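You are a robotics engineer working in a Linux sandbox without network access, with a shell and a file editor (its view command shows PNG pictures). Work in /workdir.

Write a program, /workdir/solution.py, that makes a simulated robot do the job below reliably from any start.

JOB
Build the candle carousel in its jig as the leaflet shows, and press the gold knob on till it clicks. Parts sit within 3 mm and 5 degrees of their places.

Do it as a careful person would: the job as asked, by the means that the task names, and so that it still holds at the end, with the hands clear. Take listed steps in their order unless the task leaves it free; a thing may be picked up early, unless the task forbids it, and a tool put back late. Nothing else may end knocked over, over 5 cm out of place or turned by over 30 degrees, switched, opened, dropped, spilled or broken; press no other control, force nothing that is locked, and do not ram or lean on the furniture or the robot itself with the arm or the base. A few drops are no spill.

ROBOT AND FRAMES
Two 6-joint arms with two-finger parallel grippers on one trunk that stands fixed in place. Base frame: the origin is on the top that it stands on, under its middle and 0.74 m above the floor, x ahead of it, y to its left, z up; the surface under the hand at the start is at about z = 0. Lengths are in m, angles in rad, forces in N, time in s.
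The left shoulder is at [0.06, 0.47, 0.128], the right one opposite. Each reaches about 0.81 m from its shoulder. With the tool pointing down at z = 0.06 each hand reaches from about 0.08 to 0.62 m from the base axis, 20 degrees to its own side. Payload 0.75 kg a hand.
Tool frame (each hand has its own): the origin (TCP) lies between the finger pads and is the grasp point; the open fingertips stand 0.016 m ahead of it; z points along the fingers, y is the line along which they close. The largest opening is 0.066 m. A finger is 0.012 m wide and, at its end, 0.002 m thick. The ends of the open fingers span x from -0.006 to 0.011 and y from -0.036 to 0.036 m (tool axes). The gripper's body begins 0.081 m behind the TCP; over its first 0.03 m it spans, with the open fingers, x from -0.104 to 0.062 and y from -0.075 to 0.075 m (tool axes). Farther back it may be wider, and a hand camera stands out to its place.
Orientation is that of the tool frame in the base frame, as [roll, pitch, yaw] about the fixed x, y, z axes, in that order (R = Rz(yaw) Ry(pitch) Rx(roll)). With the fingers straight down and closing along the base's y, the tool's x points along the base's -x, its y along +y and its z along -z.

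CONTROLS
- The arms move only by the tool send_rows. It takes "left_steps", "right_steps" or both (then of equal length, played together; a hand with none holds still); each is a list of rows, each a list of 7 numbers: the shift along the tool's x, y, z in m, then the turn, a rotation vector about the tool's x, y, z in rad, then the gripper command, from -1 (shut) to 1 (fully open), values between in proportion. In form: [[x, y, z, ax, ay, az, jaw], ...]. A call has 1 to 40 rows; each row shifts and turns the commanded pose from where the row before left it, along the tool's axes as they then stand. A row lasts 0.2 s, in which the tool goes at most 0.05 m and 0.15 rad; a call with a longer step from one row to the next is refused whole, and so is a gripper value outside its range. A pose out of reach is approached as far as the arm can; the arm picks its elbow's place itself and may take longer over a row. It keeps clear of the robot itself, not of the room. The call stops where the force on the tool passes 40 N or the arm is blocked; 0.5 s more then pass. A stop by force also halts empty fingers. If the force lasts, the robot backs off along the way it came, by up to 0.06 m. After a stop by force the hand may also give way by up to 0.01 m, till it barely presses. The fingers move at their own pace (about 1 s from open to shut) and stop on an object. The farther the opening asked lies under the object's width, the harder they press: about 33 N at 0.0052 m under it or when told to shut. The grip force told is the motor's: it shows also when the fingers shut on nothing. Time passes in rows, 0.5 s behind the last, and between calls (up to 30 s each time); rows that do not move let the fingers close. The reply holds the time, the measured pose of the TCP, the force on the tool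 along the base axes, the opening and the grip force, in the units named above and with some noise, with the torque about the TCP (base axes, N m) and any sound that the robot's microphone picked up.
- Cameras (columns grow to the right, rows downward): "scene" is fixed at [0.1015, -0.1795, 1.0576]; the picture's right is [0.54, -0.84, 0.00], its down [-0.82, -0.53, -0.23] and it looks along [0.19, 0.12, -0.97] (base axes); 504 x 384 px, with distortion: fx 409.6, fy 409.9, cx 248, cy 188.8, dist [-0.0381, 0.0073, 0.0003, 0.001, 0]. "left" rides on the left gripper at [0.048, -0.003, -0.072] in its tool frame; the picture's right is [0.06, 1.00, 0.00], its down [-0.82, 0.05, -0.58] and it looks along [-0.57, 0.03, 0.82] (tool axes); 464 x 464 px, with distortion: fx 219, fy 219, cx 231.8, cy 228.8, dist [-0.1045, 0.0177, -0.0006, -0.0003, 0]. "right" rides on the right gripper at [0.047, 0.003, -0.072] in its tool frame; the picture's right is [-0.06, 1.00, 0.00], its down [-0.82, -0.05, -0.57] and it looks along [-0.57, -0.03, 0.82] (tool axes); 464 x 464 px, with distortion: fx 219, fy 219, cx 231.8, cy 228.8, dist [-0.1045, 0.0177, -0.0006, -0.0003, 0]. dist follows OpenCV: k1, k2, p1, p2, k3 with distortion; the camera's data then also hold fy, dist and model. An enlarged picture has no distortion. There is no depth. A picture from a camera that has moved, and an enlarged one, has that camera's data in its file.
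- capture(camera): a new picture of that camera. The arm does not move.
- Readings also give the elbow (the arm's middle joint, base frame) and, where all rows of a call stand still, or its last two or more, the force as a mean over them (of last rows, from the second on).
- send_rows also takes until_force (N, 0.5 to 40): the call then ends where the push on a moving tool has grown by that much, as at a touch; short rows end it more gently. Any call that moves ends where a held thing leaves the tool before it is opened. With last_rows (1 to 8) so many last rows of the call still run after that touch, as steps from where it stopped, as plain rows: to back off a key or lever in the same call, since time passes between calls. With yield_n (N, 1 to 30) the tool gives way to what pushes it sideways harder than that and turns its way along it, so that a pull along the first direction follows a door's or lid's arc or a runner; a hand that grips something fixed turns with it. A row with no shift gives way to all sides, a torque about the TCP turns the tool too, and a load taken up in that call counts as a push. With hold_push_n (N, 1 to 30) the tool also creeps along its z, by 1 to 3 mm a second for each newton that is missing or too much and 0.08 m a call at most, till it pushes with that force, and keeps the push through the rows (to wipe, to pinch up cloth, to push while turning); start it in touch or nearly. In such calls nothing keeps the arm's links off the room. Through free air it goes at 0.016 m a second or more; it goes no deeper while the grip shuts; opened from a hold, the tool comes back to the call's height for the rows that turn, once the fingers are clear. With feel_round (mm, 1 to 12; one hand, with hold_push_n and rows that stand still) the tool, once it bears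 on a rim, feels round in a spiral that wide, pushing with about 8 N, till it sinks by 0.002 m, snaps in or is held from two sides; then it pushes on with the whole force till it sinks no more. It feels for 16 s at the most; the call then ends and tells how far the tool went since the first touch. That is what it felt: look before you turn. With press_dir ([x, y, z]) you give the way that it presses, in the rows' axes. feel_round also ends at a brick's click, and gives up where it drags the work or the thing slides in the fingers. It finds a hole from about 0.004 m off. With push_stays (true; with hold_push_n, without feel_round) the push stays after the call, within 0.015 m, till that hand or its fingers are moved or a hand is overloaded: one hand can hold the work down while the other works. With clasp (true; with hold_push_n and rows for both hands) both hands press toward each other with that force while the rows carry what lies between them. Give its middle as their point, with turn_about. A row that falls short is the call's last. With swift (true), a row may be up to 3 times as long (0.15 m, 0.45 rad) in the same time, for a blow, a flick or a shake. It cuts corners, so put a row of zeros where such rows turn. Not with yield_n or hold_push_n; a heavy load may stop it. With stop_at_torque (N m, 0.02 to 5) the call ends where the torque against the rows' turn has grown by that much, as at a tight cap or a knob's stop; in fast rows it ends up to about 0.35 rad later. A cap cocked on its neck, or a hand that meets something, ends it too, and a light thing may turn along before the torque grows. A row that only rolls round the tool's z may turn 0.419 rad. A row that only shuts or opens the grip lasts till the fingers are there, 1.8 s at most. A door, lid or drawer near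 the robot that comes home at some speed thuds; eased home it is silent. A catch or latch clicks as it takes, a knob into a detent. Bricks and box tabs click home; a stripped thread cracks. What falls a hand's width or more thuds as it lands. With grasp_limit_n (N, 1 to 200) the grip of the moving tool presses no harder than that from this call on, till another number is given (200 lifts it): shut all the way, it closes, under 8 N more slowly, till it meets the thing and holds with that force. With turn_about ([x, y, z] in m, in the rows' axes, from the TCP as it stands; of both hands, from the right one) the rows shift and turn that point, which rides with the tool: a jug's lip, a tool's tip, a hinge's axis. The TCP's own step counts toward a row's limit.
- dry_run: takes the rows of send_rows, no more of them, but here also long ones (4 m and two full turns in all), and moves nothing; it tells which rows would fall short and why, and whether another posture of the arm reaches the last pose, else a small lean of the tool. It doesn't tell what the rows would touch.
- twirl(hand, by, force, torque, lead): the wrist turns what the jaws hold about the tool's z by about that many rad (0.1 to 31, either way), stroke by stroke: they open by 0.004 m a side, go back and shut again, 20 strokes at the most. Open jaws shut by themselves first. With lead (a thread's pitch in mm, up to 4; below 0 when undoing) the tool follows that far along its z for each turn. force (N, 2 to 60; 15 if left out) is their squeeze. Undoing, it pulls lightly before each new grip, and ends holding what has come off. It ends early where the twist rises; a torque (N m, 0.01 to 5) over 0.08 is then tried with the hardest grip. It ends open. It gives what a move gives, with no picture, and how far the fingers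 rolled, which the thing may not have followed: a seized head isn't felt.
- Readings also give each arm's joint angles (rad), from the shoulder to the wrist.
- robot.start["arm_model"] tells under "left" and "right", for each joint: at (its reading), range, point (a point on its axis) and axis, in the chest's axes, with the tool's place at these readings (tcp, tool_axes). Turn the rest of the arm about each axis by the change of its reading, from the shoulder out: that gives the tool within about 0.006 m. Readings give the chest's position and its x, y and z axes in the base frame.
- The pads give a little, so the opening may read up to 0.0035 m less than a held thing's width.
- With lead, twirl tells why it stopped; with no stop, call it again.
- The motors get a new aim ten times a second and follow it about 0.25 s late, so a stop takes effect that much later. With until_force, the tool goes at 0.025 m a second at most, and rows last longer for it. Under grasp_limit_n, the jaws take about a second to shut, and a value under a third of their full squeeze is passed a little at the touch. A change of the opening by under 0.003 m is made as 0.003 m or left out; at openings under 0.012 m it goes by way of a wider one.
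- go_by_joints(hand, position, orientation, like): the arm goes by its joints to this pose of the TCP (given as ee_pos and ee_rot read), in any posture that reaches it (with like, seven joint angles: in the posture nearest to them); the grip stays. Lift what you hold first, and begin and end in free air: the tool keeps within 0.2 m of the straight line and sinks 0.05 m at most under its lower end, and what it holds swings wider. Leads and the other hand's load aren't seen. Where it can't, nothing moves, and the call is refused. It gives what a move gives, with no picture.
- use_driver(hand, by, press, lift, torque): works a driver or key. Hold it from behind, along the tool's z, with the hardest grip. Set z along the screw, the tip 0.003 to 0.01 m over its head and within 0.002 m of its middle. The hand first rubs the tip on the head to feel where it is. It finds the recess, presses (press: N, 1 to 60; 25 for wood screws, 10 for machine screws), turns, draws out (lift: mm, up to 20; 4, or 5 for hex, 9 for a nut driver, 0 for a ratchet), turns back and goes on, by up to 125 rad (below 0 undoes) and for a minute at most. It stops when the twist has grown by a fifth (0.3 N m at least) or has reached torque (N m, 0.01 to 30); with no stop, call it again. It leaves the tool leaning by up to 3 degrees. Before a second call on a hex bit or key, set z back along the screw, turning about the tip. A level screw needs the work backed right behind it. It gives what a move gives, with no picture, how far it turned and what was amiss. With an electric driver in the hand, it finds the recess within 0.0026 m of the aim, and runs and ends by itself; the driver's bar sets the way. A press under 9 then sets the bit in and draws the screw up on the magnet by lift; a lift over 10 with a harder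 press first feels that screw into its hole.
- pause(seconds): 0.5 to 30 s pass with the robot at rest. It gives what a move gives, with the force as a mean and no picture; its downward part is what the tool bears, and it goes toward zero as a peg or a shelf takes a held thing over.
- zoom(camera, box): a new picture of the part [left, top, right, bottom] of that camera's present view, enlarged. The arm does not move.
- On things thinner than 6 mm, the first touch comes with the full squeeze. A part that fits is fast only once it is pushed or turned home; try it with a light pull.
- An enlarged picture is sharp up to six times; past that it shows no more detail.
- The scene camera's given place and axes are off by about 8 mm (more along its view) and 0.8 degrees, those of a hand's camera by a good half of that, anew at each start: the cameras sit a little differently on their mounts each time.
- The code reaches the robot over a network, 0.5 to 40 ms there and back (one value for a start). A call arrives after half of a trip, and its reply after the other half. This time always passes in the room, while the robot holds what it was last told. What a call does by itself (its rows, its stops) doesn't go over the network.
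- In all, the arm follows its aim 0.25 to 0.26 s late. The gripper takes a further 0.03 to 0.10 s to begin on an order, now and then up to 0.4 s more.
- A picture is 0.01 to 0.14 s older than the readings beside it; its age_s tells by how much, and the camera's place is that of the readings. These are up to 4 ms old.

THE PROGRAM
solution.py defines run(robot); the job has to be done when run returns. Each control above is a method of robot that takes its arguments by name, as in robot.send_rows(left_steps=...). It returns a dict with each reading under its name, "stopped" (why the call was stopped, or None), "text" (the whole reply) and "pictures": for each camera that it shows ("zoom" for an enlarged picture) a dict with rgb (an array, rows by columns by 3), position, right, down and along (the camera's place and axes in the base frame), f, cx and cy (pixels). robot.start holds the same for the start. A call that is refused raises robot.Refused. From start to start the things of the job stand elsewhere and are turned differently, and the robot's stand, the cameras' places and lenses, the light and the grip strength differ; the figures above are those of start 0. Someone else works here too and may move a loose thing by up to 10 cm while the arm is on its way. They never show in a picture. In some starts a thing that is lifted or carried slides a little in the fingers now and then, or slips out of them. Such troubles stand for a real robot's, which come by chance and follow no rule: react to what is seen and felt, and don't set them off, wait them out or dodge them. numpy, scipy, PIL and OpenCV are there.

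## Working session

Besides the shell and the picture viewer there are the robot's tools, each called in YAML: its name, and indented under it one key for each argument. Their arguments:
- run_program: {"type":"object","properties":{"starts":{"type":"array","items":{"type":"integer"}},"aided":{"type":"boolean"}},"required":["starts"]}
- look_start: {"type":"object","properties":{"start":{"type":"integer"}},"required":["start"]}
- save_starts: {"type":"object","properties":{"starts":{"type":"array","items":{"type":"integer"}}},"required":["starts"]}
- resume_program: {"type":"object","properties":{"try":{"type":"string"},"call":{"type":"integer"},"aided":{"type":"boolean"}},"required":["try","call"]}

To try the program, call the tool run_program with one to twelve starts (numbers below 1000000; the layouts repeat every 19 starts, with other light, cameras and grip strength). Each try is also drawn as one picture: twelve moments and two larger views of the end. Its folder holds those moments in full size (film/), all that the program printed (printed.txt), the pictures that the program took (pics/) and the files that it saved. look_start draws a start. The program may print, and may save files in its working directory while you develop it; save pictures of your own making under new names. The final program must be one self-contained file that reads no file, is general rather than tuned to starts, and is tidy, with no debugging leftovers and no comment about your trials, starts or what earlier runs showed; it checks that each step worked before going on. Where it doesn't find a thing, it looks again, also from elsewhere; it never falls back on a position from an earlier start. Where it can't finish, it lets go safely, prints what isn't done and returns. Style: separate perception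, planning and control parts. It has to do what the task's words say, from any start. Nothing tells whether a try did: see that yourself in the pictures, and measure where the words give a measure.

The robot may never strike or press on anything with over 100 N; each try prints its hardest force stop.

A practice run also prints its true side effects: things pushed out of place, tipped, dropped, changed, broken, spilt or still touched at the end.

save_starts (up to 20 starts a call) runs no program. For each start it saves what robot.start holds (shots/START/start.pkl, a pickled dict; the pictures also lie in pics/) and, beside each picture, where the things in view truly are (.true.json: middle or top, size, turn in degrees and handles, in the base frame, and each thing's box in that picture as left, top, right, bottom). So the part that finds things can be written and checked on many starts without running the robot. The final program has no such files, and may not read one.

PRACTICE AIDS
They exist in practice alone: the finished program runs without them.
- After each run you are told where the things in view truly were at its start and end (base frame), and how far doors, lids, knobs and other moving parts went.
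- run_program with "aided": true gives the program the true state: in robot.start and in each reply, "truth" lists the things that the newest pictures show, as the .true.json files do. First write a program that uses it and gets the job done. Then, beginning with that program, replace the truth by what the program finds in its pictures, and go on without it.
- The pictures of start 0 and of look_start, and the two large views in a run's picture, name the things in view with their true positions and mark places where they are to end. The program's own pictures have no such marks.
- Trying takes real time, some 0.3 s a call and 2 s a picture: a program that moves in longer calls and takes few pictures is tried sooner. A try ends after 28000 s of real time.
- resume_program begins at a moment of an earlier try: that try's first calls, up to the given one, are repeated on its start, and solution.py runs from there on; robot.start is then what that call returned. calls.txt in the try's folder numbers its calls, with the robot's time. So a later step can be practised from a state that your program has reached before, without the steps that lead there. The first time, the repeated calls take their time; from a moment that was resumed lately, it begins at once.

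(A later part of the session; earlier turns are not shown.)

```bash
cd /workdir && cat src/a_head.py src/b_geom.py src/c_kit.py
```

```text
"""Builds the candle carousel in its jig with two arms.

Geometry    rigid transforms, solids and the shapes of the kit
Perception  fits those shapes to the edges in the camera pictures
Planning    arm kinematics, clearances, grasps and paths
Control     moves the soft arms and learns how they differ from their readings
Assembly    the steps of the leaflet, each one checked before the next
"""
import collections
import contextlib
import copy
import functools
import itertools

import cv2
import numpy as np
from scipy.linalg import block_diag
from scipy.spatial import ConvexHull
from scipy.spatial.transform import Rotation

MM = 1e-3
DEG = np.pi / 180
UP = np.array([0.0, 0.0, 1.0])
# ======================================================================================
# Geometry
# ======================================================================================

def frame(rot=None, pos=(0, 0, 0)):
    out = np.eye(4)
    if rot is not None:
        out[:3, :3] = rot
    out[:3, 3] = pos
    return out


def frames(rot, pos):
    """Many poses at once."""
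    out = np.zeros(np.broadcast_shapes(rot.shape[:-2], np.shape(pos)[:-1]) + (4, 4))
    out[..., :3, :3], out[..., :3, 3], out[..., 3, 3] = rot, pos, 1
    return out


def inverse(pose):
    return frame(pose[:3, :3].T, -pose[:3, :3].T @ pose[:3, 3])


def apply(pose, points):
    """Many points under one pose, or one point under many poses."""
    return np.asarray(points) @ np.swapaxes(pose[..., :3, :3], -1, -2) + pose[..., :3, 3]


def turn(vector):
    return Rotation.from_rotvec(vector).as_matrix()


def turn_vector(rot):
    return Rotation.from_matrix(rot).as_rotvec()


def about(axis, angle):
    """Rotation matrices about coordinate axis 0, 1 or 2, for one angle or an array."""
    angle = np.asarray(angle, float)
    out = np.zeros(angle.shape + (3, 3))
    i, j = (axis + 1) % 3, (axis + 2) % 3
    out[..., axis, axis] = 1
    out[..., i, i] = out[..., j, j] = np.cos(angle)
    out[..., j, i] = np.sin(angle)
    out[..., i, j] = -np.sin(angle)
    return out


def norm(vector):
    return np.linalg.norm(vector, axis=-1)


def unit(vector):
    return vector / np.maximum(norm(vector), 1e-12)[..., None]


def wrap(angle, period=2 * np.pi):
    return (angle + period / 2) % period - period / 2


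def standing(x, y, z=0.0, yaw=0.0):
    return frame(about(2, yaw), (x, y, z))


def shifted(pose, shift):
    return frame(pose[:3, :3], pose[:3, 3] + shift)


def nudged(pose, twist):
    """The pose shifted and turned about its own origin, both along the outer axes."""
    return frame(turn(twist[3:]) @ pose[:3, :3], pose[:3, 3] + twist[:3])


def twist_between(start, end):
    rot = end[..., :3, :3] @ np.swapaxes(start[..., :3, :3], -1, -2)
    return np.concatenate([end[..., :3, 3] - start[..., :3, 3], turn_vector(rot)], -1)


def yaw_of(pose):
    return np.arctan2(pose[1, 0], pose[0, 0])


def lean_of(pose):
    return np.arccos(np.clip(pose[2, 2], -1, 1))


def swing(start, end):
    """The smallest rotation that takes one unit vector to another."""
    axis = np.cross(start, end)
    return turn(unit(axis) * np.arctan2(norm(axis), start @ end))


# How each surface looks: log brightness, red against green, red and green against blue.
PAINTS = {"table": (0.0, 0.22, 0.42), "wood": (-0.1, 0.24, 0.55), "walnut": (-0.6, 0.33, 0.45),
          "green": (-0.7, -0.45, 0.0), "gold": (-0.3, 0.33, 1.5), "red": (-0.9, 1.2, 0.5),
          "white": (0.1, 0.05, 0.05), "black": (-1.7, 0.05, 0.05), "hole": (-2.0, -0.2, 0.1),
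          "steel": (-0.1, 0.03, 0.03), "hand": (-2.0, 0.1, 0.1)}
PAINT = {name: index for index, name in enumerate(PAINTS)}


class Lathe:
    """A solid of revolution about a vertical axis. The profile rows are radius and height
    in mm; they run outward along the underside, up, and inward over the top. A third entry
    names the paint from there on."""

    def __init__(self, profile, at=(0, 0), traced=True):
        self.at = np.array([at[0], at[1], 0.0]) * MM
        self.rz = np.array([row[:2] for row in profile], float) * MM
        names = itertools.accumulate((row[2:] for row in profile[:-1]), lambda old, new: new or old)
        self.paint = np.array([PAINT[name[0]] for name in names])
        self.step = np.diff(self.rz, axis=0)
        self.normal = unit(self.step[:, ::-1] * (1, -1))
        self.traced = traced

    def edges(self, eye, spacing):
        """Points and tangents along the outline and the creases, as seen from the eye."""
        eye = eye - self.at
        reach, bearing = np.hypot(eye[0], eye[1]), np.arctan2(eye[1], eye[0])
        rz, tangent_rz, angle, around = [], [], [], []
        for k, (step, (nr, nz)) in enumerate(zip(self.step, self.normal)):
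            r, z = self.rz[k]
            if abs(nr * r - nz * (eye[2] - z)) < abs(nr) * reach:
                side = np.arccos((nr * r - nz * (eye[2] - z)) / (nr * reach))
                count = int(norm(step) / spacing + 0.8)
                along = self.rz[k] + np.outer((np.arange(count) + 0.5) / max(count, 1), step)
                rz.append(np.vstack([along, along]))
                angle.append(np.repeat([side, -side], count))
                tangent_rz.append(np.tile(step, (2 * count, 1)))
                around.append(np.zeros(2 * count))
            r, z = self.rz[k + 1]
            if r < 0.4 * MM:
                continue
            pair = self.normal[k:k + 2]
            count = max(8, int(2 * np.pi * r / spacing))
            ring = (np.arange(count) + 0.5) * 2 * np.pi / count
            facing = np.outer(pair[:, 0], reach * np.cos(ring) - r) + pair[:, 1:] * (eye[2] - z) > 0
            sharp = len(pair) == 1 or pair[0] @ pair[1] < 0.6 or self.paint[k] != self.paint[k + 1]
            ring = ring[facing.any(0) if sharp else facing[0] != facing[1]]
            rz.append(np.tile((r, z), (len(ring), 1)))
            angle.append(ring)
            tangent_rz.append(np.zeros((len(ring), 2)))
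            around.append(np.ones(len(ring)))
        rz, tangent_rz, around = np.vstack(rz), np.vstack(tangent_rz), np.concatenate(around)
        angle = np.concatenate(angle) + bearing
        c, s = np.cos(angle), np.sin(angle)
        points = np.c_[rz[:, 0] * c, rz[:, 0] * s, rz[:, 1]] + self.at
        tangents = np.c_[tangent_rz[:, 0] * c - around * s, tangent_rz[:, 0] * s + around * c, tangent_rz[:, 1]]
        return points, unit(tangents)

    def cast(self, eye, rays):
        """Distance along each unit ray to the solid, and the paint and normal met there."""
        depth, paint, normal = np.full(len(rays), np.inf), np.zeros(len(rays), int), np.zeros_like(rays)
        eye = eye - self.at
        flat = np.maximum(norm(rays[:, :2]), 1e-9)
        near = np.abs(eye[0] * rays[:, 1] - eye[1] * rays[:, 0]) / flat < self.rz[:, 0].max() + 1e-5
        if near.any():
            d = rays[near]
            dz = np.where(np.abs(d[:, 2:]) < 1e-4, 1e-4, d[:, 2:])
            t0, dt = (self.rz[:-1, 1] - eye[2]) / dz, self.step[:, 1] / dz
            dd, de = flat[near, None] ** 2, d[:, :2] @ eye[:2, None]
            r0, dr = self.rz[:-1, 0], self.step[:, 0]
            a = dd * dt * dt - dr * dr
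            b = (dd * t0 + de) * dt - r0 * dr
            c = (dd * t0 + 2 * de) * t0 + eye[:2] @ eye[:2] - r0 * r0
            root = np.sqrt(np.maximum(b * b - a * c, 0))
            a = np.where(np.abs(a) < 1e-18, 1e-18, a)
            best = np.full(t0.shape, np.inf)
            for u in ((-b - root) / a, (-b + root) / a):
                t = t0 + u * dt
                best = np.where((root > 0) & (u >= 0) & (u <= 1) & (t > 0) & (t < best), t, best)
            piece = best.argmin(1)
            depth[near], paint[near] = best.min(1), self.paint[piece]
            outward = unit(eye[:2] + d[:, :2] * np.minimum(depth[near], 9)[:, None])
            normal[near] = np.c_[outward * self.normal[piece, :1], self.normal[piece, 1]]
        return depth, paint, normal


class Block:
    """The convex solid spanned by corners given in mm."""

    def __init__(self, corners, paint, traced=True):
        self.corners = np.array(corners, float) * MM
        hull = ConvexHull(self.corners)
        alike = hull.equations[:, :3] @ hull.equations[:, :3].T > 0.9999
        self.planes = hull.equations[np.unique(alike.argmax(1))]
        self.paint, self.traced = PAINT[paint], traced
        self.ribs = []
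        for i, (face, others) in enumerate(zip(hull.simplices, hull.neighbors)):
            for k, j in enumerate(others):
                if i < j and not alike[i, j]:
                    self.ribs.append((*self.corners[np.delete(face, k)], hull.equations[[i, j]]))

    def edges(self, eye, spacing):
        points, tangents = [np.zeros((0, 3))], [np.zeros((0, 3))]
        for start, end, planes in self.ribs:
            facing = planes[:, :3] @ eye + planes[:, 3] > 0
            if facing[0] != facing[1] or (facing[0] and planes[0, :3] @ planes[1, :3] < 0.6):
                count = int(norm(end - start) / spacing + 0.5)
                points.append(start + np.outer((np.arange(count) + 0.5) / max(count, 1), end - start))
                tangents.append(np.tile(unit(end - start), (count, 1)))
        return np.vstack(points), np.vstack(tangents)

    def cast(self, eye, rays):
        slope = rays @ self.planes[:, :3].T
        t = -(self.planes[:, :3] @ eye + self.planes[:, 3]) / np.where(np.abs(slope) < 1e-12, 1e-12, slope)
        entries = np.where(slope < 0, t, -np.inf)
        enter, leave = entries.max(1), np.where(slope >= 0, t, np.inf).min(1)
        depth = np.where((enter < leave) & (enter > 0), enter, np.inf)
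        return depth, np.full(len(rays), self.paint), self.planes[entries.argmax(1), :3]


def box(x, y, z, paint, traced=True):
    return Block(list(itertools.product(x, y, z)), paint, traced)


def spot(at, radius, height, paint):
    """A round mark on a level face: a hole or the head of a screw."""
    return Lathe([(radius, height, paint), (radius, height + 0.02), (0, height + 0.02)], at)


def wedge(near, far, paint, traced=True):
    """The solid between two level rectangles, each given as its x range, y range and height."""
    return Block([(x, y, z) for xs, ys, z in (near, far) for x in xs for y in ys], paint, traced)


class Bulk:
    """The room a thing takes up, as six-sided blocks and as balls (x, y, z, radius). The edges
    of the blocks are among the balls, with no radius."""

    def __init__(self, blocks=(), balls=(), pitch=0.03):
        points = [np.linspace(a, b, int(norm(b - a) / pitch) + 2) for block in blocks for a, b, _ in block.ribs]
        points = np.unique(np.vstack(points + [np.zeros((0, 3))]).round(6), axis=0)
        self.balls = np.vstack([np.pad(points, ((0, 0), (0, 1))), np.reshape(balls, (-1, 4))])
        self.planes = np.array([block.planes for block in blocks]).reshape(-1, 6, 4)

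    @staticmethod
    def of(pieces):
        """The union of (bulk, pose) pairs."""
        out = Bulk()
        for bulk, pose in pieces:
            out.balls = np.vstack([out.balls, np.c_[apply(pose, bulk.balls[:, :3]), bulk.balls[:, 3]]])
            out.planes = np.vstack([out.planes, bulk.planes @ inverse(pose)])
        return out


def rod(radius, foot, top):
    """Balls that fill an upright cylinder given in mm."""
    inset = min(0.6 * radius, (top - foot) / 2)
    heights = np.linspace(foot + inset, top - inset, int((top - foot) / max(radius, 5)) + 1)
    return [np.array([0, 0, z, radius]) * MM for z in heights]


def post(radius, foot, top):
    return [box((-radius, radius), (-radius, radius), (foot, top), "wood")]


def disc(radius, foot, top):
    """Four blocks that make up an octagon."""
    corners = box((-radius, radius), (-0.414 * radius, 0.414 * radius), (foot, top), "wood").corners / MM
    return [Block(corners @ about(2, k * 45 * DEG), "wood") for k in range(4)]
# ======================================================================================
# Geometry: the kit and the hands (mm)
# ======================================================================================

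BASE_TOP, WASHER_TOP, PIN_TOP = 22.0, 26.0, 44.0
CUP_PLACES, CUP_FLOOR, CUP_RIM = list(itertools.product((-62, 62), repeat=2)), 23.0, 36.0
PILLAR_PLACES, PILLAR_FOOT, PILLAR_HEAD, PILLAR_TOP = [(0, -70), (0, 70)], 13.0, 138.0, 150.0
RING_PLACES = [(31 * np.cos(a), 31 * np.sin(a)) for a in np.arange(3) * 120 * DEG]
DISC_TOP, RING_RIM, SHAFT_TOP, SPINDLE_TOP = 8.0, 14.0, 141.0, 177.0
HUB_TOP = 26.0


class Kind:
    """A sort of thing.

    solids, bulk, load   its look, and the room it takes up standing and carried
    count                how many of them the kit has
    marks                for each of its paints, points in it (or heights on its axis) to look for
    period               the turn after which it looks the same; 0 if it is round
    levels, lying        how high its foot may stand, and how it leans when it has fallen over
    heights, tilts       where the pads' middle grips it and how the tool leans, both best first
    widths               its least and greatest width between the fingers
    feet                 the points along its x that meet its seat
    """

    def __init__(self, name, solids, bulk, load=None, count=1, marks=(), period=0,
                 levels=(0,), lying=0, heights=(), tilts=(), widths=(0, 0), feet=(0,)):
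        self.name, self.solids, self.bulk, self.load, self.count = name, solids, bulk, load or bulk, count
        self.marks = np.array([at if np.ndim(at) else (0, 0, at) for paint in marks for at in marks[paint]]) * MM
        self.paints = [PAINT[paint] for paint in marks for _ in marks[paint]]
        self.period, self.fallen, self.rests = period * DEG, self, sorted({0, lying * DEG})
        self.levels, self.lying = np.array(levels) * MM, lying * DEG
        self.heights, self.tilts = np.array(heights) * MM, np.array(tilts) * DEG
        self.least_width, self.width = np.array(widths) * MM
        self.feet = np.outer(feet, (MM, 0, 0))
        self.height = (self.load.balls[:, 2] + self.load.balls[:, 3]).max()
        self.centre = self.height / 2 * UP
        self.radius = norm(self.load.balls[:, :2]).max()
        self.size = 1.1 * np.hypot(self.radius, self.height / 2)

    def tipped(self, lean):
        """Its pose when it leans toward x with its lowest point at no height."""
        return frame(about(1, lean), -(self.load.balls[:, :3] @ about(1, lean)[2]).min() * UP)


BASE = Kind(
    "base",
    [box((-85, 85), (-85, 85), (4.4, BASE_TOP - 0.5), "green"),
     Lathe([(11.1, BASE_TOP, "gold"), (11.1, WASHER_TOP), (3.85, WASHER_TOP), (3.85, 42.6), (2.3, PIN_TOP), (0, PIN_TOP)]),
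     *[Lathe([(16, BASE_TOP, "gold"), (16, CUP_FLOOR), (10.5, CUP_FLOOR), (10.5, CUP_RIM), (7.75, CUP_RIM),
              (7.75, CUP_FLOOR), (0, CUP_FLOOR)], at) for at in CUP_PLACES],
     *[spot(at, 5.25, BASE_TOP - 0.4, "hole") for at in PILLAR_PLACES],
     box((-97, 97), (-97, 97), (0, 4), "walnut", traced=False),
     *[box(*sides, (4, 12), "walnut", traced=False)
       for across in ((86, 97), (-97, -86)) for sides in ((across, (-30, 30)), ((-30, 30), across))]],
    Bulk([box((-85, 85), (-85, 85), (0, BASE_TOP), "green"), box((-97, 97), (-97, 97), (0, 4), "walnut"),
          box((-97, 97), (-30, 30), (0, 12), "walnut"), box((-30, 30), (-97, 97), (0, 12), "walnut")],
         [np.array([x, y, 27, 12]) * MM for x, y in CUP_PLACES] + rod(4, BASE_TOP, PIN_TOP), pitch=0.06))

TURNTABLE = Kind(
    "turntable",
    [Lathe([(0, 0, "wood"), (47, 0), (47, DISC_TOP), (9, DISC_TOP), (9, 22), (4, 28), (4, SHAFT_TOP),
            (2.25, SHAFT_TOP, "gold"), (2.25, 175.5), (0.8, SPINDLE_TOP), (0, SPINDLE_TOP)]),
     *[Lathe([(13, DISC_TOP, "wood"), (14.5, DISC_TOP), (14.5, RING_RIM), (11.35, RING_RIM), (11.35, DISC_TOP),
              (10, DISC_TOP)], at) for at in RING_PLACES]],
    Bulk(disc(47, 0, RING_RIM), rod(9, 8, 28) + rod(4, 28, SHAFT_TOP) + rod(2.6, SHAFT_TOP, SPINDLE_TOP), pitch=0.1),
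    Bulk(disc(47, 0, RING_RIM) + post(4, RING_RIM, SPINDLE_TOP)),
    marks={"wood": (20, 50, 85, 120), "gold": (148, 158, 168)}, period=120, lying=105,
    heights=(118,), tilts=(45, 55, 35, 62), widths=(8, 8))

TURNTABLE.fallen = Kind("turntable", [], TURNTABLE.load, marks={
    "wood": [*itertools.product((-25, 25), (-25, 25), (4,)), 20, 70], "gold": (148, 158, 168)})

SNOWMAN = Kind(
    "snowman",
    [Lathe([(0, 0, "white"), (11, 0), (11, 9.4), (12.85, 14.9), (12.7, 19.9), (11.25, 23.3), (8.9, 27, "red"), (10.1, 27),
            (10.1, 31), (9.1, 31, "white"), (10, 35.5), (9.1, 39), (7.3, 42, "black"), (10.5, 42), (10.5, 44),
            (7.15, 44), (7.15, 55), (6.2, 56), (0, 56)])],
    Bulk([], rod(12.9, 0, 27) + rod(10.5, 27, 44) + rod(7.5, 44, 56)),
    Bulk(post(11.5, 0, 44) + post(7, 44, 56)),
    count=3, marks={"white": (10, 20, 35), "black": (47, 53)}, lying=95,
    heights=(35, 43), tilts=(45, 38, 52, 30, 20), widths=(18, 21))

CANDLE = Kind(
    "candle",
    [Lathe([(0, 0, "red"), (6.7, 0), (7.5, 1), (7.5, 58), (3, 66), (0, 66)])],
    Bulk([], rod(7.5, 0, 58) + rod(3, 58, 66)), Bulk(post(7, 0, 66)),
    count=4, marks={"red": (6, 24, 36, 48, 60)}, levels=(4,), lying=90,
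    heights=(38, 48), tilts=(35, 42, 28, 20, 50, 13), widths=(15, 15))

PILLAR = Kind(
    "pillar",
    [Lathe([(0, 0, "wood"), (4.4, 0), (5, 0.6), (5, PILLAR_FOOT), (11, PILLAR_FOOT), (11, 23.8), (8.2, 28.8),
            (11.1, 40.1), (7.6, 52.1), (8.8, 77.9), (9.05, 86.8), (8.95, 112.8), (7, 120.7), (11, 127),
            (11, PILLAR_HEAD), (4, PILLAR_HEAD), (4, 148.8), (2.8, PILLAR_TOP), (0, PILLAR_TOP)])],
    Bulk([], rod(11.4, PILLAR_FOOT, PILLAR_HEAD) + rod(4.2, PILLAR_HEAD, PILLAR_TOP)),
    Bulk(post(4.5, 0, PILLAR_FOOT) + post(10.5, PILLAR_FOOT, PILLAR_HEAD) + post(4, PILLAR_HEAD, PILLAR_TOP)),
    count=2, marks={"wood": (20, 40, 60, 80, 100, 120, 135)}, levels=(6,), lying=90,
    heights=(106, 133), tilts=(42, 50, 35, 57, 28), widths=(18, 22))
PILLAR.rests = [PILLAR.lying]    # it would topple off its peg
# A fallen pillar is as bright as the table, and shows by the shadows along its two sides.
PILLAR.fallen = Kind("pillar", [], PILLAR.load, marks={
    "table": range(25, 130, 20), "wood": list(itertools.product((6,), (-11, 11), range(20, 135, 28)))})

BAR = Kind(
    "bar",
    [box((-86, 86), (-13, 13), (0, 12), "green"), *[spot((x, 0), 4.4, 12, "hole") for x in (-70, 0, 70)]],
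    Bulk([box((-86, 86), (-13, 13), (0, 12), "green")]),
    marks={"green": list(itertools.product((-81, -35, 35, 81), (-8, 8), (9,)))}, period=180, levels=(0, 10),
    heights=(12,), tilts=(30, 37, 23, 15, 5), widths=(26, 26), feet=(-70, 0, 70))

FAN = Kind(
    "fan",
    [Lathe([(0, 0, "red"), (15.9, 0), (15.9, 24.9), (14.8, HUB_TOP), (2.6, HUB_TOP, "hole"), (0, HUB_TOP)])],
    Bulk(disc(80, 3, 16) + post(12, 0, HUB_TOP - 4)), Bulk(disc(80, 3, 16) + post(14, 0, HUB_TOP)),
    marks={"red": [*itertools.product((-9, 9), (-9, 9), (22,)), 14]},
    heights=(22.5,), tilts=(20, 27, 12, 35, 42, 50), widths=(32, 32))
BLADES = [Lathe([(17, 7, "wood"), (75, 5), (75, 14), (17, 13), (17, 7)], traced=False)]

KNOB = Kind(
    "knob",
    [Lathe([(0, 0, "gold"), (10, 0), (10, 11.2), (4.7, 17), (7.8, 21.2), (7.8, 24.6), (6.6, 27.2), (1, 36), (0, 36)])],
    Bulk([], rod(10.5, 0, 14) + rod(8, 14, 36)), Bulk(post(9.5, 0, 36)),
    marks={"gold": (4, 11, 23)}, lying=95,
    heights=(12,), tilts=(35, 42, 27, 18, 8), widths=(20, 20))

KIT = [BAR, TURNTABLE, FAN, PILLAR, SNOWMAN, CANDLE, KNOB]    # the larger parts first

# The stretch of a rack around one of the parts that stand in it, and what there is of it whichever way it runs.
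RACK = Kind("rack", [box((-33, 33), (-17, 17), (0, 20), "walnut")], Bulk([box((-33, 33), (-18, 18), (0, 21), "walnut")]))
COLLAR = [Lathe([(0, 0, "walnut"), (17, 0), (17, 20), (0, 20)], traced=False)]

LEAFLET = Kind(
    "leaflet",
    [Block([(x + d, y, z) for x, z in ((-96, 0), (80, 262)) for y in (-210, 210) for d in (0, 2)], "white")],
    Bulk([wedge(((-97, 97), (-210, 210), 0), ((78, 97), (-210, 210), 265), "white")]),
    marks={"white": [(-96 + 0.672 * z, y, z) for z in (6, 60, 130) for y in (-203, -100, 0, 100, 203)]}, period=20)

# Kept clear till it is known where the leaflet stands.
FAR_END = Kind("far end", [], Bulk([box((620, 900), (-900, 900), (0, 280), "white")], pitch=9))

PAD = np.array([3.0, 0.0, 8.0]) * MM    # the middle of the pads in the tool frame
PALM = [box((-27, 27), (-76, 76), (-100, -70), "hand", False), box((27, 62), (-14, 14), (-96, -70), "hand", False),
        box((-118, -37), (-25, 25), (-138, -94), "hand", False), box((-37, 20), (-34, 34), (-220, -100), "hand", False)]
FOREARM_BLOCK = box((-30, 325), (-33, 33), (-28, 28), "hand", False)
FOREARM_BULK = Bulk([FOREARM_BLOCK], pitch=0.06)
TURRET = Bulk([box((-85, 85), (-85, 85), (-128, 45), "hand"), *disc(102, -128, -124)], pitch=0.09)
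SIDE_BOUND, FAR_BOUND = 575, 770    # walls may stand right beyond the arms' feet and the leaflet
BOUNDS = Bulk([box((-900, 1500), side * np.array([SIDE_BOUND, 1500]), (-100, 1500), "white") for side in (1, -1)]
              + [box((FAR_BOUND, 1500), (-1500, 1500), (-100, 1500), "white")], pitch=9)
POLE = Bulk([box((-55, 55), (-55, 55), (0, 40), "hand"), box((-28, 28), (-28, 28), (0, 800), "hand")], pitch=0.04)


@functools.cache
def fingers(opening):
    """The solids of both fingers for an opening in mm."""
    solids = []
    for side in (1, -1):
        tip, middle, root = (((x0, x1), side * (opening / 2 + np.array([y0, y1])), z) for x0, x1, y0, y1, z in
                             ((-1.2, 8.8, -0.13, 1.53, 15.3), (-10.9, 14, 2.6, 14.1, -12), (-27, 27, 5, 29, -52)))
        solids += [wedge(tip, middle, "hand"), wedge(middle, root, "hand", False),
                   box(root[0], root[1], (-70, -52), "hand", False)]
    return solids


@functools.cache
def hand_bulk(opening):
    return Bulk(fingers(opening) + PALM, pitch=0.045)
```

```bash
cd /workdir && cat src/f_plan.py src/f_seats.py
```

```text
# ======================================================================================
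# Planning: clearances, paths and viewpoints
# ======================================================================================

LEVERS = np.array([0.55, 0.55, 0.45, 0.2, 0.25, 0.12])    # metres that the hand goes for a radian
TRAVEL_GAP = 0.02                                         # kept from known things on the way
FAR = 0.06                                                # larger gaps aren't told apart
DICE = np.random.default_rng(0)


def depth_outside(planes, points):
    """For points (..., 3), about how far they are from the nearest of the blocks."""
    flat = np.pad(points.reshape(-1, 3), ((0, 0), (0, 1)), constant_values=1).astype(np.float32)
    heights = planes.transpose(1, 0, 2).reshape(-1, 4).astype(np.float32) @ flat.T
    return heights.reshape(6, len(planes), -1).max(0).min(0).reshape(points.shape[:-1])


def gaps(bulk, poses, fixed):
    """For each pose of a bulk made of blocks: its gap to the fixed bulk, and to the table."""
    points = bulk.balls[:, :3] @ np.swapaxes(poses[:, :3, :3], 1, 2) + poses[:, None, :3, 3]
    low, high = points.min((0, 1)) - FAR, points.max((0, 1)) + FAR
    gap = np.full(len(poses), FAR)
    balls = fixed.balls[((fixed.balls[:, :3] > low) & (fixed.balls[:, :3] < high)).all(1)]
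    if len(balls):
        local = (balls[:, :3] - poses[:, None, :3, 3]) @ poses[:, :3, :3]
        gap = np.minimum(gap, (depth_outside(bulk.planes, local) - balls[:, 3]).min(1))
    nearest = np.where(fixed.planes[..., :3] > 0, low, high)
    planes = fixed.planes[((fixed.planes[..., :3] * nearest).sum(-1) + fixed.planes[..., 3] < 0).all(1)]
    if len(planes):
        gap = np.minimum(gap, depth_outside(planes, points).min(1))
    return np.c_[gap, points[..., 2].min(1)]


def clear_stretch(start, end, clear):
    """Postures in small steps from the start toward the end, as far as they are clear; and
    whether that is all the way."""
    steps = np.linspace(start, end, int(norm((end - start) * LEVERS) / 0.007) + 2)[1:]
    for first in range(0, len(steps), 16):
        good = clear(steps[first:first + 16])
        if not good.all():
            return steps[:first + good.argmin()], False
    return steps, True


def join(ends, targets, clear):
    """Grows a tree from each end, in turn toward a target and toward the other tree, till they
    meet. Gives the postures from the first end to the second, or None."""
    ways = [[[end]] for end in ends]

    def grow(tree, target):
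        way = tree[norm((np.array([way[-1] for way in tree]) - target) * LEVERS).argmin()]
        steps, whole = clear_stretch(way[-1], target, clear)
        for step in [*steps[1:-1:3], *steps[-1:]] if whole else steps[1:-1:3]:
            way = way + [step]
            tree.append(way)
        return way, whole

    for count, target in enumerate(targets):
        own = grow(ways[count % 2], target)[0]
        other, met = grow(ways[1 - count % 2], own[-1])
        if met:
            return (own + other[-2::-1])[::-1 if count % 2 else 1]
    return None


def corners_of(way, clear):
    """Cuts a way short wherever that is clear."""
    corners, here = [way[0]], 0
    while here < len(way) - 1:
        ahead = np.unique(np.linspace(here + 1, len(way) - 1, 14).astype(int))[::-1]
        here = next((k for k in ahead[:-1] if clear_stretch(way[here], way[k], clear)[1]), here + 1)
        corners.append(way[here])
    return corners


class Room:
    """Tells how clear one arm, with its hand and what that holds, is of everything else. Paths
    keep above the floor, a height that no loose thing reaches."""

    def __init__(self, arm, hand, things, floor):
        self.arm, self.hand, self.things, self.floor = arm, hand, things, floor
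        self.with_turret = Bulk.of([(things, frame()), (TURRET, arm.root)])

    def gaps(self, joints):
        out = []
        for start in range(0, len(joints), 24):
            fore, tool = self.arm.links(joints[start:start + 24])
            out.append(np.minimum(gaps(self.hand, tool, self.with_turret), gaps(FOREARM_BULK, fore, self.things)))
        out = np.vstack(out + [np.zeros((0, 2))])
        out[:, 0] = np.minimum(out[:, 0], (SIDE_BOUND - 42) * MM - np.abs(self.arm.kink(joints)[:, 1]))
        return out

    def route(self, start, goal):
        """Corners of a clear path in joint space, or None. The margins grow from what the two
        ends have to the full travelling margins; more slowly, if there is no other way."""
        ends = np.array([start, goal])
        end_gaps = self.gaps(ends) - 2 * MM
        for share, count in ((1, 150), (0.6, 250), (0.3, 500)):
            least = np.minimum(end_gaps, np.maximum(share * end_gaps, 3 * MM))

            def clear(joints):
                away = norm((joints[:, None] - ends) * LEVERS)[..., None]
                needed = np.minimum((least + away * share * (0.1, 0.35)).min(1), (TRAVEL_GAP, self.floor))
                return (self.gaps(joints) >= needed).all(1)

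            way = join(ends, [goal, *self.detours(start, goal, count)], clear)
            if way is not None:
                return np.array(corners_of(way, clear))
        return None

    def detours(self, start, goal, count):
        """Random postures above, behind and beside the direct way and its two ends."""
        share = np.clip(DICE.uniform(-0.5, 1.5, (count, 1)), 0, 1)
        tools = self.arm.tool(start + share * (goal - start))
        inward = unit((self.arm.root[:3, 3] - tools[:, :3, 3]) * (1, 1, 0))
        shift = DICE.uniform(0, 0.25, share.shape) * UP + DICE.uniform(-0.03, 0.2, share.shape) * inward
        size = DICE.uniform(0.2, 1, share.shape)
        tools[:, :3, 3] += shift * size
        joints = self.arm.joints(tools) + DICE.normal(0, 1, (count, 6)) * size * (0.2, 0.05, 0.05, 0.1, 0.15, 0.2)
        return np.clip(joints, LOWEST, HIGHEST)


def viewpoints(arm, target, distances, slopes, count=1500):
    """Random reachable postures whose camera sees the target, or one of many, clear of the fingers,
    from within the given ranges of distance and of the angle at which it looks down."""
    bearing, slope = DICE.uniform(-np.pi, np.pi, count), DICE.uniform(*slopes, count) * DEG
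    sight = np.c_[np.cos(slope) * np.cos(bearing), np.cos(slope) * np.sin(bearing), -np.sin(slope)]
    eyes = DICE.choice(np.atleast_2d(target), count) - sight * DICE.uniform(*distances, (count, 1))
    tools = tool_at(eyes, bearing + DICE.uniform(-20, 20, count) * DEG, DICE.uniform(62, 85, count) * DEG - slope)
    tools[:, :3, 3] -= tools[:, :3, :3] @ arm.mount[:3, 3]
    joints = arm.joints(tools)
    return joints[(slack(joints) > 0.05) & (np.maximum(tools[:, 0, 3], eyes[:, 0]) < 0.58)]


# ======================================================================================
# Planning: grips and seats
# ======================================================================================

HEADINGS = np.arange(0, 360, 7.5) * DEG
APPROACH = 45 * MM       # the hand comes and goes by this much along its fingers
ENTRY_SLACK = 9 * MM     # room beside each finger on the way in
EXIT_SLACK = 4 * MM      # and on the way out
LEAST_GAP = 4 * MM

Move = collections.namedtuple("Move", "hand part tool opening merit seat")


class Seat:
    """Where a part belongs: on its carrier, or midway between two. On its way down it passes
    gates, each given as its height over the seat and the play there (mm); the first is the mouth."""

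    def __init__(self, carriers, place, gates):
        self.carriers, self.place, self.gates = carriers, np.array(place) * MM, np.array(gates) * MM
        self.mouth = self.gates[0, 0]

    @property
    def pose(self):
        points = [apply(carrier.pose, self.place) for carrier in self.carriers]
        if len(points) == 1:
            return frame(self.carriers[0].pose[:3, :3], points[0])
        span = points[1] - points[0]
        return standing(*np.mean(points, 0), np.arctan2(span[1], span[0]))

    @property
    def up(self):
        return self.pose[:3, 2]

    def pose_for(self, kind, pose, height=0.0):
        """The nearest to a part's pose that is in line with the seat at this height over it."""
        seat = self.pose
        if kind is BAR:
            rot = seat[:3, :3] @ about(2, np.pi * (seat[:3, 0] @ pose[:3, 0] < 0))
        else:
            rot = swing(pose[:3, 2], seat[:3, 2]) @ pose[:3, :3]
        return frame(rot, seat[:3, 3] + height * self.up)

    def offset(self, part):
        """How far the part's foot is beside where it belongs, and how high above it."""
        wanted = self.pose_for(part.kind, part.pose)
        local = apply(inverse(wanted) @ part.pose, part.kind.feet) - part.kind.feet
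        return norm(local[:, :2]).max(), local[:, 2].max()

    def holds(self, part, lax=1):
        beside, above = self.offset(part)
        lean = lean_of(inverse(self.pose) @ part.pose)
        return beside < 2.5 * MM * lax and abs(above) < 2 * MM * lax and lean < 3.5 * DEG * lax

    def engages(self, part):
        """Whether the part is in or on the seat, if not yet home."""
        beside, above = self.offset(part)
        return beside < 4 * MM and -6 * MM < above < self.mouth and lean_of(part.pose) < 20 * DEG


class Spot(Seat):
    """A free place on the table, where a part can be set down for a new grip."""

    up = UP

    def __init__(self, pose):
        super().__init__([Body([], pose)], (0, 0, 0), [(6, 4)])


def leaflet_steps(bench):
    """Each step as a kind of part and its seats, made once the steps before it are done."""
    base = bench.base
    yield TURNTABLE, [Seat([base], (0, 0, WASHER_TOP), [(PIN_TOP - WASHER_TOP, 1.0)])]
    turntable, = bench.seated(TURNTABLE)
    yield SNOWMAN, [Seat([turntable], (*at, DISC_TOP), [(RING_RIM - DISC_TOP, 0.5)]) for at in RING_PLACES]
    yield CANDLE, [Seat([base], (*at, CUP_FLOOR), [(CUP_RIM - CUP_FLOOR, 0.4)]) for at in CUP_PLACES]
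    yield PILLAR, [Seat([base], (*at, BASE_TOP - PILLAR_FOOT), [(PILLAR_FOOT, 0.5)]) for at in PILLAR_PLACES]
    above_pillars = WASHER_TOP - (BASE_TOP - PILLAR_FOOT + PILLAR_HEAD)
    yield BAR, [Seat(bench.seated(PILLAR), (0, 0, PILLAR_HEAD),
                     [(above_pillars + SPINDLE_TOP, 1.5), (above_pillars + SHAFT_TOP, 0.7), (PILLAR_TOP - PILLAR_HEAD, 0.8)])]
    yield FAN, [Seat([turntable], (0, 0, SHAFT_TOP), [(SPINDLE_TOP - SHAFT_TOP, 0.8)])]
    yield KNOB, [Seat([turntable], (0, 0, SHAFT_TOP + HUB_TOP), [(SPINDLE_TOP - SHAFT_TOP - HUB_TOP, 0.8)])]


def next_step(bench):
    """The first kind of part that has empty seats, and those seats; or None."""
    for kind, seats in leaflet_steps(bench):
        taken = [part.seat.pose[:3, 3] for part in bench.seated(kind)]
        empty = [seat for seat in seats if all(norm(seat.pose[:3, 3] - place) > 0.01 for place in taken)]
        if empty:
            return kind, empty
    return None


def backed(tools, distance):
    return tools @ frames(np.eye(3), -np.multiply.outer(distance, UP))


def raised(tools, height):
    return frames(np.eye(3), np.multiply.outer(height, UP)) @ tools


@functools.cache
def grips_on(kind):
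    """Tool poses in the frame of a part that they grip, each with how much it is liked. A part
    that has fallen over is gripped more squarely, and so that the fingertips clear the table."""
    shifts = np.array([0, -25, 25, -50, 50, -75, 75]) * MM if kind is BAR else (0,)
    grips = [(tool_at((shift, 0, height), 0.0, tilt), -0.3 * rank - 0.6 * level - 800 * shift ** 2)
             for rank, tilt in enumerate(kind.tilts) for level, height in enumerate(kind.heights) for shift in shifts]
    for tilt in np.array([55, 62, 70, 80, 95, 110]) * DEG if kind.lying else ():
        short = max(11.5 * MM - apply(kind.tipped(kind.lying), kind.heights[0] * UP)[2], 0)
        grips.append((backed(tool_at(kind.heights[0] * UP, 0.0, tilt), short), -1 - tilt))
    return [(tool @ frame(pos=-PAD), liking) for tool, liking in grips]


def turns_of(kind):
    """The turns about its axis under which a part is gripped and seated alike."""
    return frames(about(2, np.array([0, np.pi]) if kind is BAR else HEADINGS), 0)


def lift_of(kind):
    """How high a part is lifted straight up: clear of a rack, a seat or low neighbours."""
    return 30 * MM if kind in (PILLAR, TURNTABLE) else 45 * MM


def ease(joints):
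    """How well an arm makes fine moves in these postures: best with the elbow bent, the
    forearm sloping down and the wrist not rolled."""
    droop = joints[:, 1] + joints[:, 2] - np.pi / 2
    return (np.minimum(joints[:, 2] - 1, 0) / 0.3 + np.clip(droop - 0.25, -0.3, 0) / 0.25
            - np.abs(joints[:, 3:]) @ (0.4, 0, 0.1))


def hover_of(kind):
    """How high over its seat's mouth a part waits; a long one may hang lower than it was gripped."""
    return np.clip(kind.height - min(kind.heights) + 3 * MM, 22 * MM, 45 * MM)


class Planner:
    """Chooses which hand takes which part to which seat, and with what grip."""

    def __init__(self, bench, least_gap=LEAST_GAP, entry_slack=ENTRY_SLACK, least_slack=0.03, whim=0.0):
        """The whim is how much chance has a say, so that a plan that failed isn't made again."""
        self.bench, self.least_gap, self.entry_slack = bench, least_gap, entry_slack
        self.least_slack, self.whim = least_slack, whim

    def room(self, hand, kind, beside, without=()):
        bulk = hand_bulk(round(min(kind.width + 2 * beside, FULL_OPENING) / MM))
        return self.bench.room(hand, bulk, without, other_arm=False)

    def easiest(self, room, stages):
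        """The merit and the first stage of the alternative that does best at its worst stage
        (tool poses by stage and alternative). Room to spare and an easy posture count."""
        joints = room.arm.joints(np.array(stages))
        spare = slack(joints).min(0)
        gap = np.where(spare > self.least_slack, FAR, -1.0)
        for stage in joints:
            able = gap > self.least_gap
            beside, below = room.gaps(stage[able]).T
            gap[able] = np.minimum(gap[able], np.where(below > MM, beside, -1))
        merit = (np.minimum(gap, 0.016) / 0.008 + np.minimum(spare, 0.25) / 0.2 + ease(joints[0])
                 + DICE.normal(0, self.whim, len(gap)))
        merit[gap <= self.least_gap] = -np.inf
        return merit.max(), stages[0][merit.argmax()]

    def picking(self, room, part, grip):
        tools = part.pose @ turns_of(part.kind) @ grip
        return self.easiest(room, [tools, backed(tools, APPROACH), raised(tools, 70 * MM), raised(tools, 35 * MM),
                                   backed(tools, APPROACH / 2), raised(backed(tools, APPROACH), 25 * MM)])

    def placing(self, room, kind, seat, grip):
        tools = seat.pose @ turns_of(kind) @ grip
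        return self.easiest(room, [tools, raised(tools, seat.mouth / 2), raised(tools, seat.mouth + hover_of(kind)),
                                   backed(tools, APPROACH / 2), backed(tools, APPROACH)])

    def ways_to_pick(self, parts, keys):
        """For each key (hand, number of the grip) that works: its merit, part and tool pose."""
        kind, ways = parts[0].kind, {}
        for hand, part in itertools.product(self.bench.hands, parts):
            room = self.room(hand, kind, self.entry_slack, [part])
            for number, (grip, liking) in enumerate(grips_on(kind)):
                if (hand, number) in keys:
                    merit, tool = self.picking(room, part, grip)
                    if merit + liking > ways.get((hand, number), [-np.inf])[0]:
                        ways[hand, number] = merit + liking, part, tool
        return ways

    def ways_to_place(self, kind, seats, keys, without=()):
        """For each key that works: its merit and seat."""
        ways = {}
        for hand in self.bench.hands:
            room = self.room(hand, kind, EXIT_SLACK, without)
            for seat, (number, (grip, _)) in itertools.product(seats, enumerate(grips_on(kind))):
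                if (hand, number) in keys:
                    merit = self.placing(room, kind, seat, grip)[0]
                    if merit > ways.get((hand, number), [-np.inf])[0]:
                        ways[hand, number] = merit, seat
        return ways

    def keys(self, kind):
        return list(itertools.product(self.bench.hands, range(len(grips_on(kind)))))

    def move(self, kind, seats):
        """The next move: straight to the hardest of the seats, while there is most room; or
        else to a spot from where a seat can be reached; or None. What has fallen on the base goes first."""
        parts = self.bench.loose(kind)
        if not parts:
            raise Trouble(f"a {kind.name} is nowhere to be seen")
        strays = [part for part in parts if norm((part.middle - self.bench.base.point(0))[:2]) < 0.105][:1]
        seats = [seat for seat in seats if strays and seat.engages(strays[0])] or seats
        picks = self.ways_to_pick(strays or parts, self.keys(kind))
        moves = [self.best(picks, self.ways_to_place(kind, [seat], picks, strays)) for seat in seats]
        return (min(filter(None, moves), key=lambda move: move.merit, default=None)
                or self.relay(kind, picks, self.ways_to_place(kind, seats, self.keys(kind), strays), Planner(self.bench)))

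    def best(self, picks, placings):
        both = [key for key in picks if key in placings]
        if not both:
            return None
        key = max(both, key=lambda key: picks[key][0] + placings[key][0])
        _, part, tool = picks[key]
        return Move(key[0], part, tool, part.kind.width + 2 * self.entry_slack, *placings[key])

    def relay(self, kind, picks, placings, later):
        """A move to the spot that best suits both the first grip and the second, which the
        later planner judges; or None. The part is stood up if that can be done."""
        for lean in kind.rests if picks and placings else ():
            found = []
            for spot in later.bench.free_spots(kind, lean)[:100]:
                down = self.ways_to_place(kind, [spot], picks)
                onward = down and later.ways_to_pick([Part(kind, spot.pose)], placings)
                if onward:
                    found.append((min(max(way[0] for way in ways.values()) for ways in (onward, down)), down))
                if len(found) >= 6:
                    break
            if found:
                return self.best(picks, max(found, key=lambda pair: pair[0])[1])
        return None

    def move_aside(self, kind):
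        """If the carousel, as it grows, would hem this kind's part in: a move to a better spot."""
        future, parts, keys = copy.copy(self.bench), self.bench.loose(kind), self.keys(kind)
        if not parts or next_step(future)[0] is kind:
            return None
        while (step := next_step(future))[0] is not kind:
            future.things = ([thing for thing in future.things if thing.seat or thing.kind is not step[0]]
                             + [Part(step[0], seat.pose, seat) for seat in step[1]])
        later = Planner(future, 15 * MM)
        if later.ways_to_pick(parts, keys):
            return None
        return self.relay(kind, self.ways_to_pick(parts, keys), Planner(future).ways_to_place(kind, step[1], keys), later)
```

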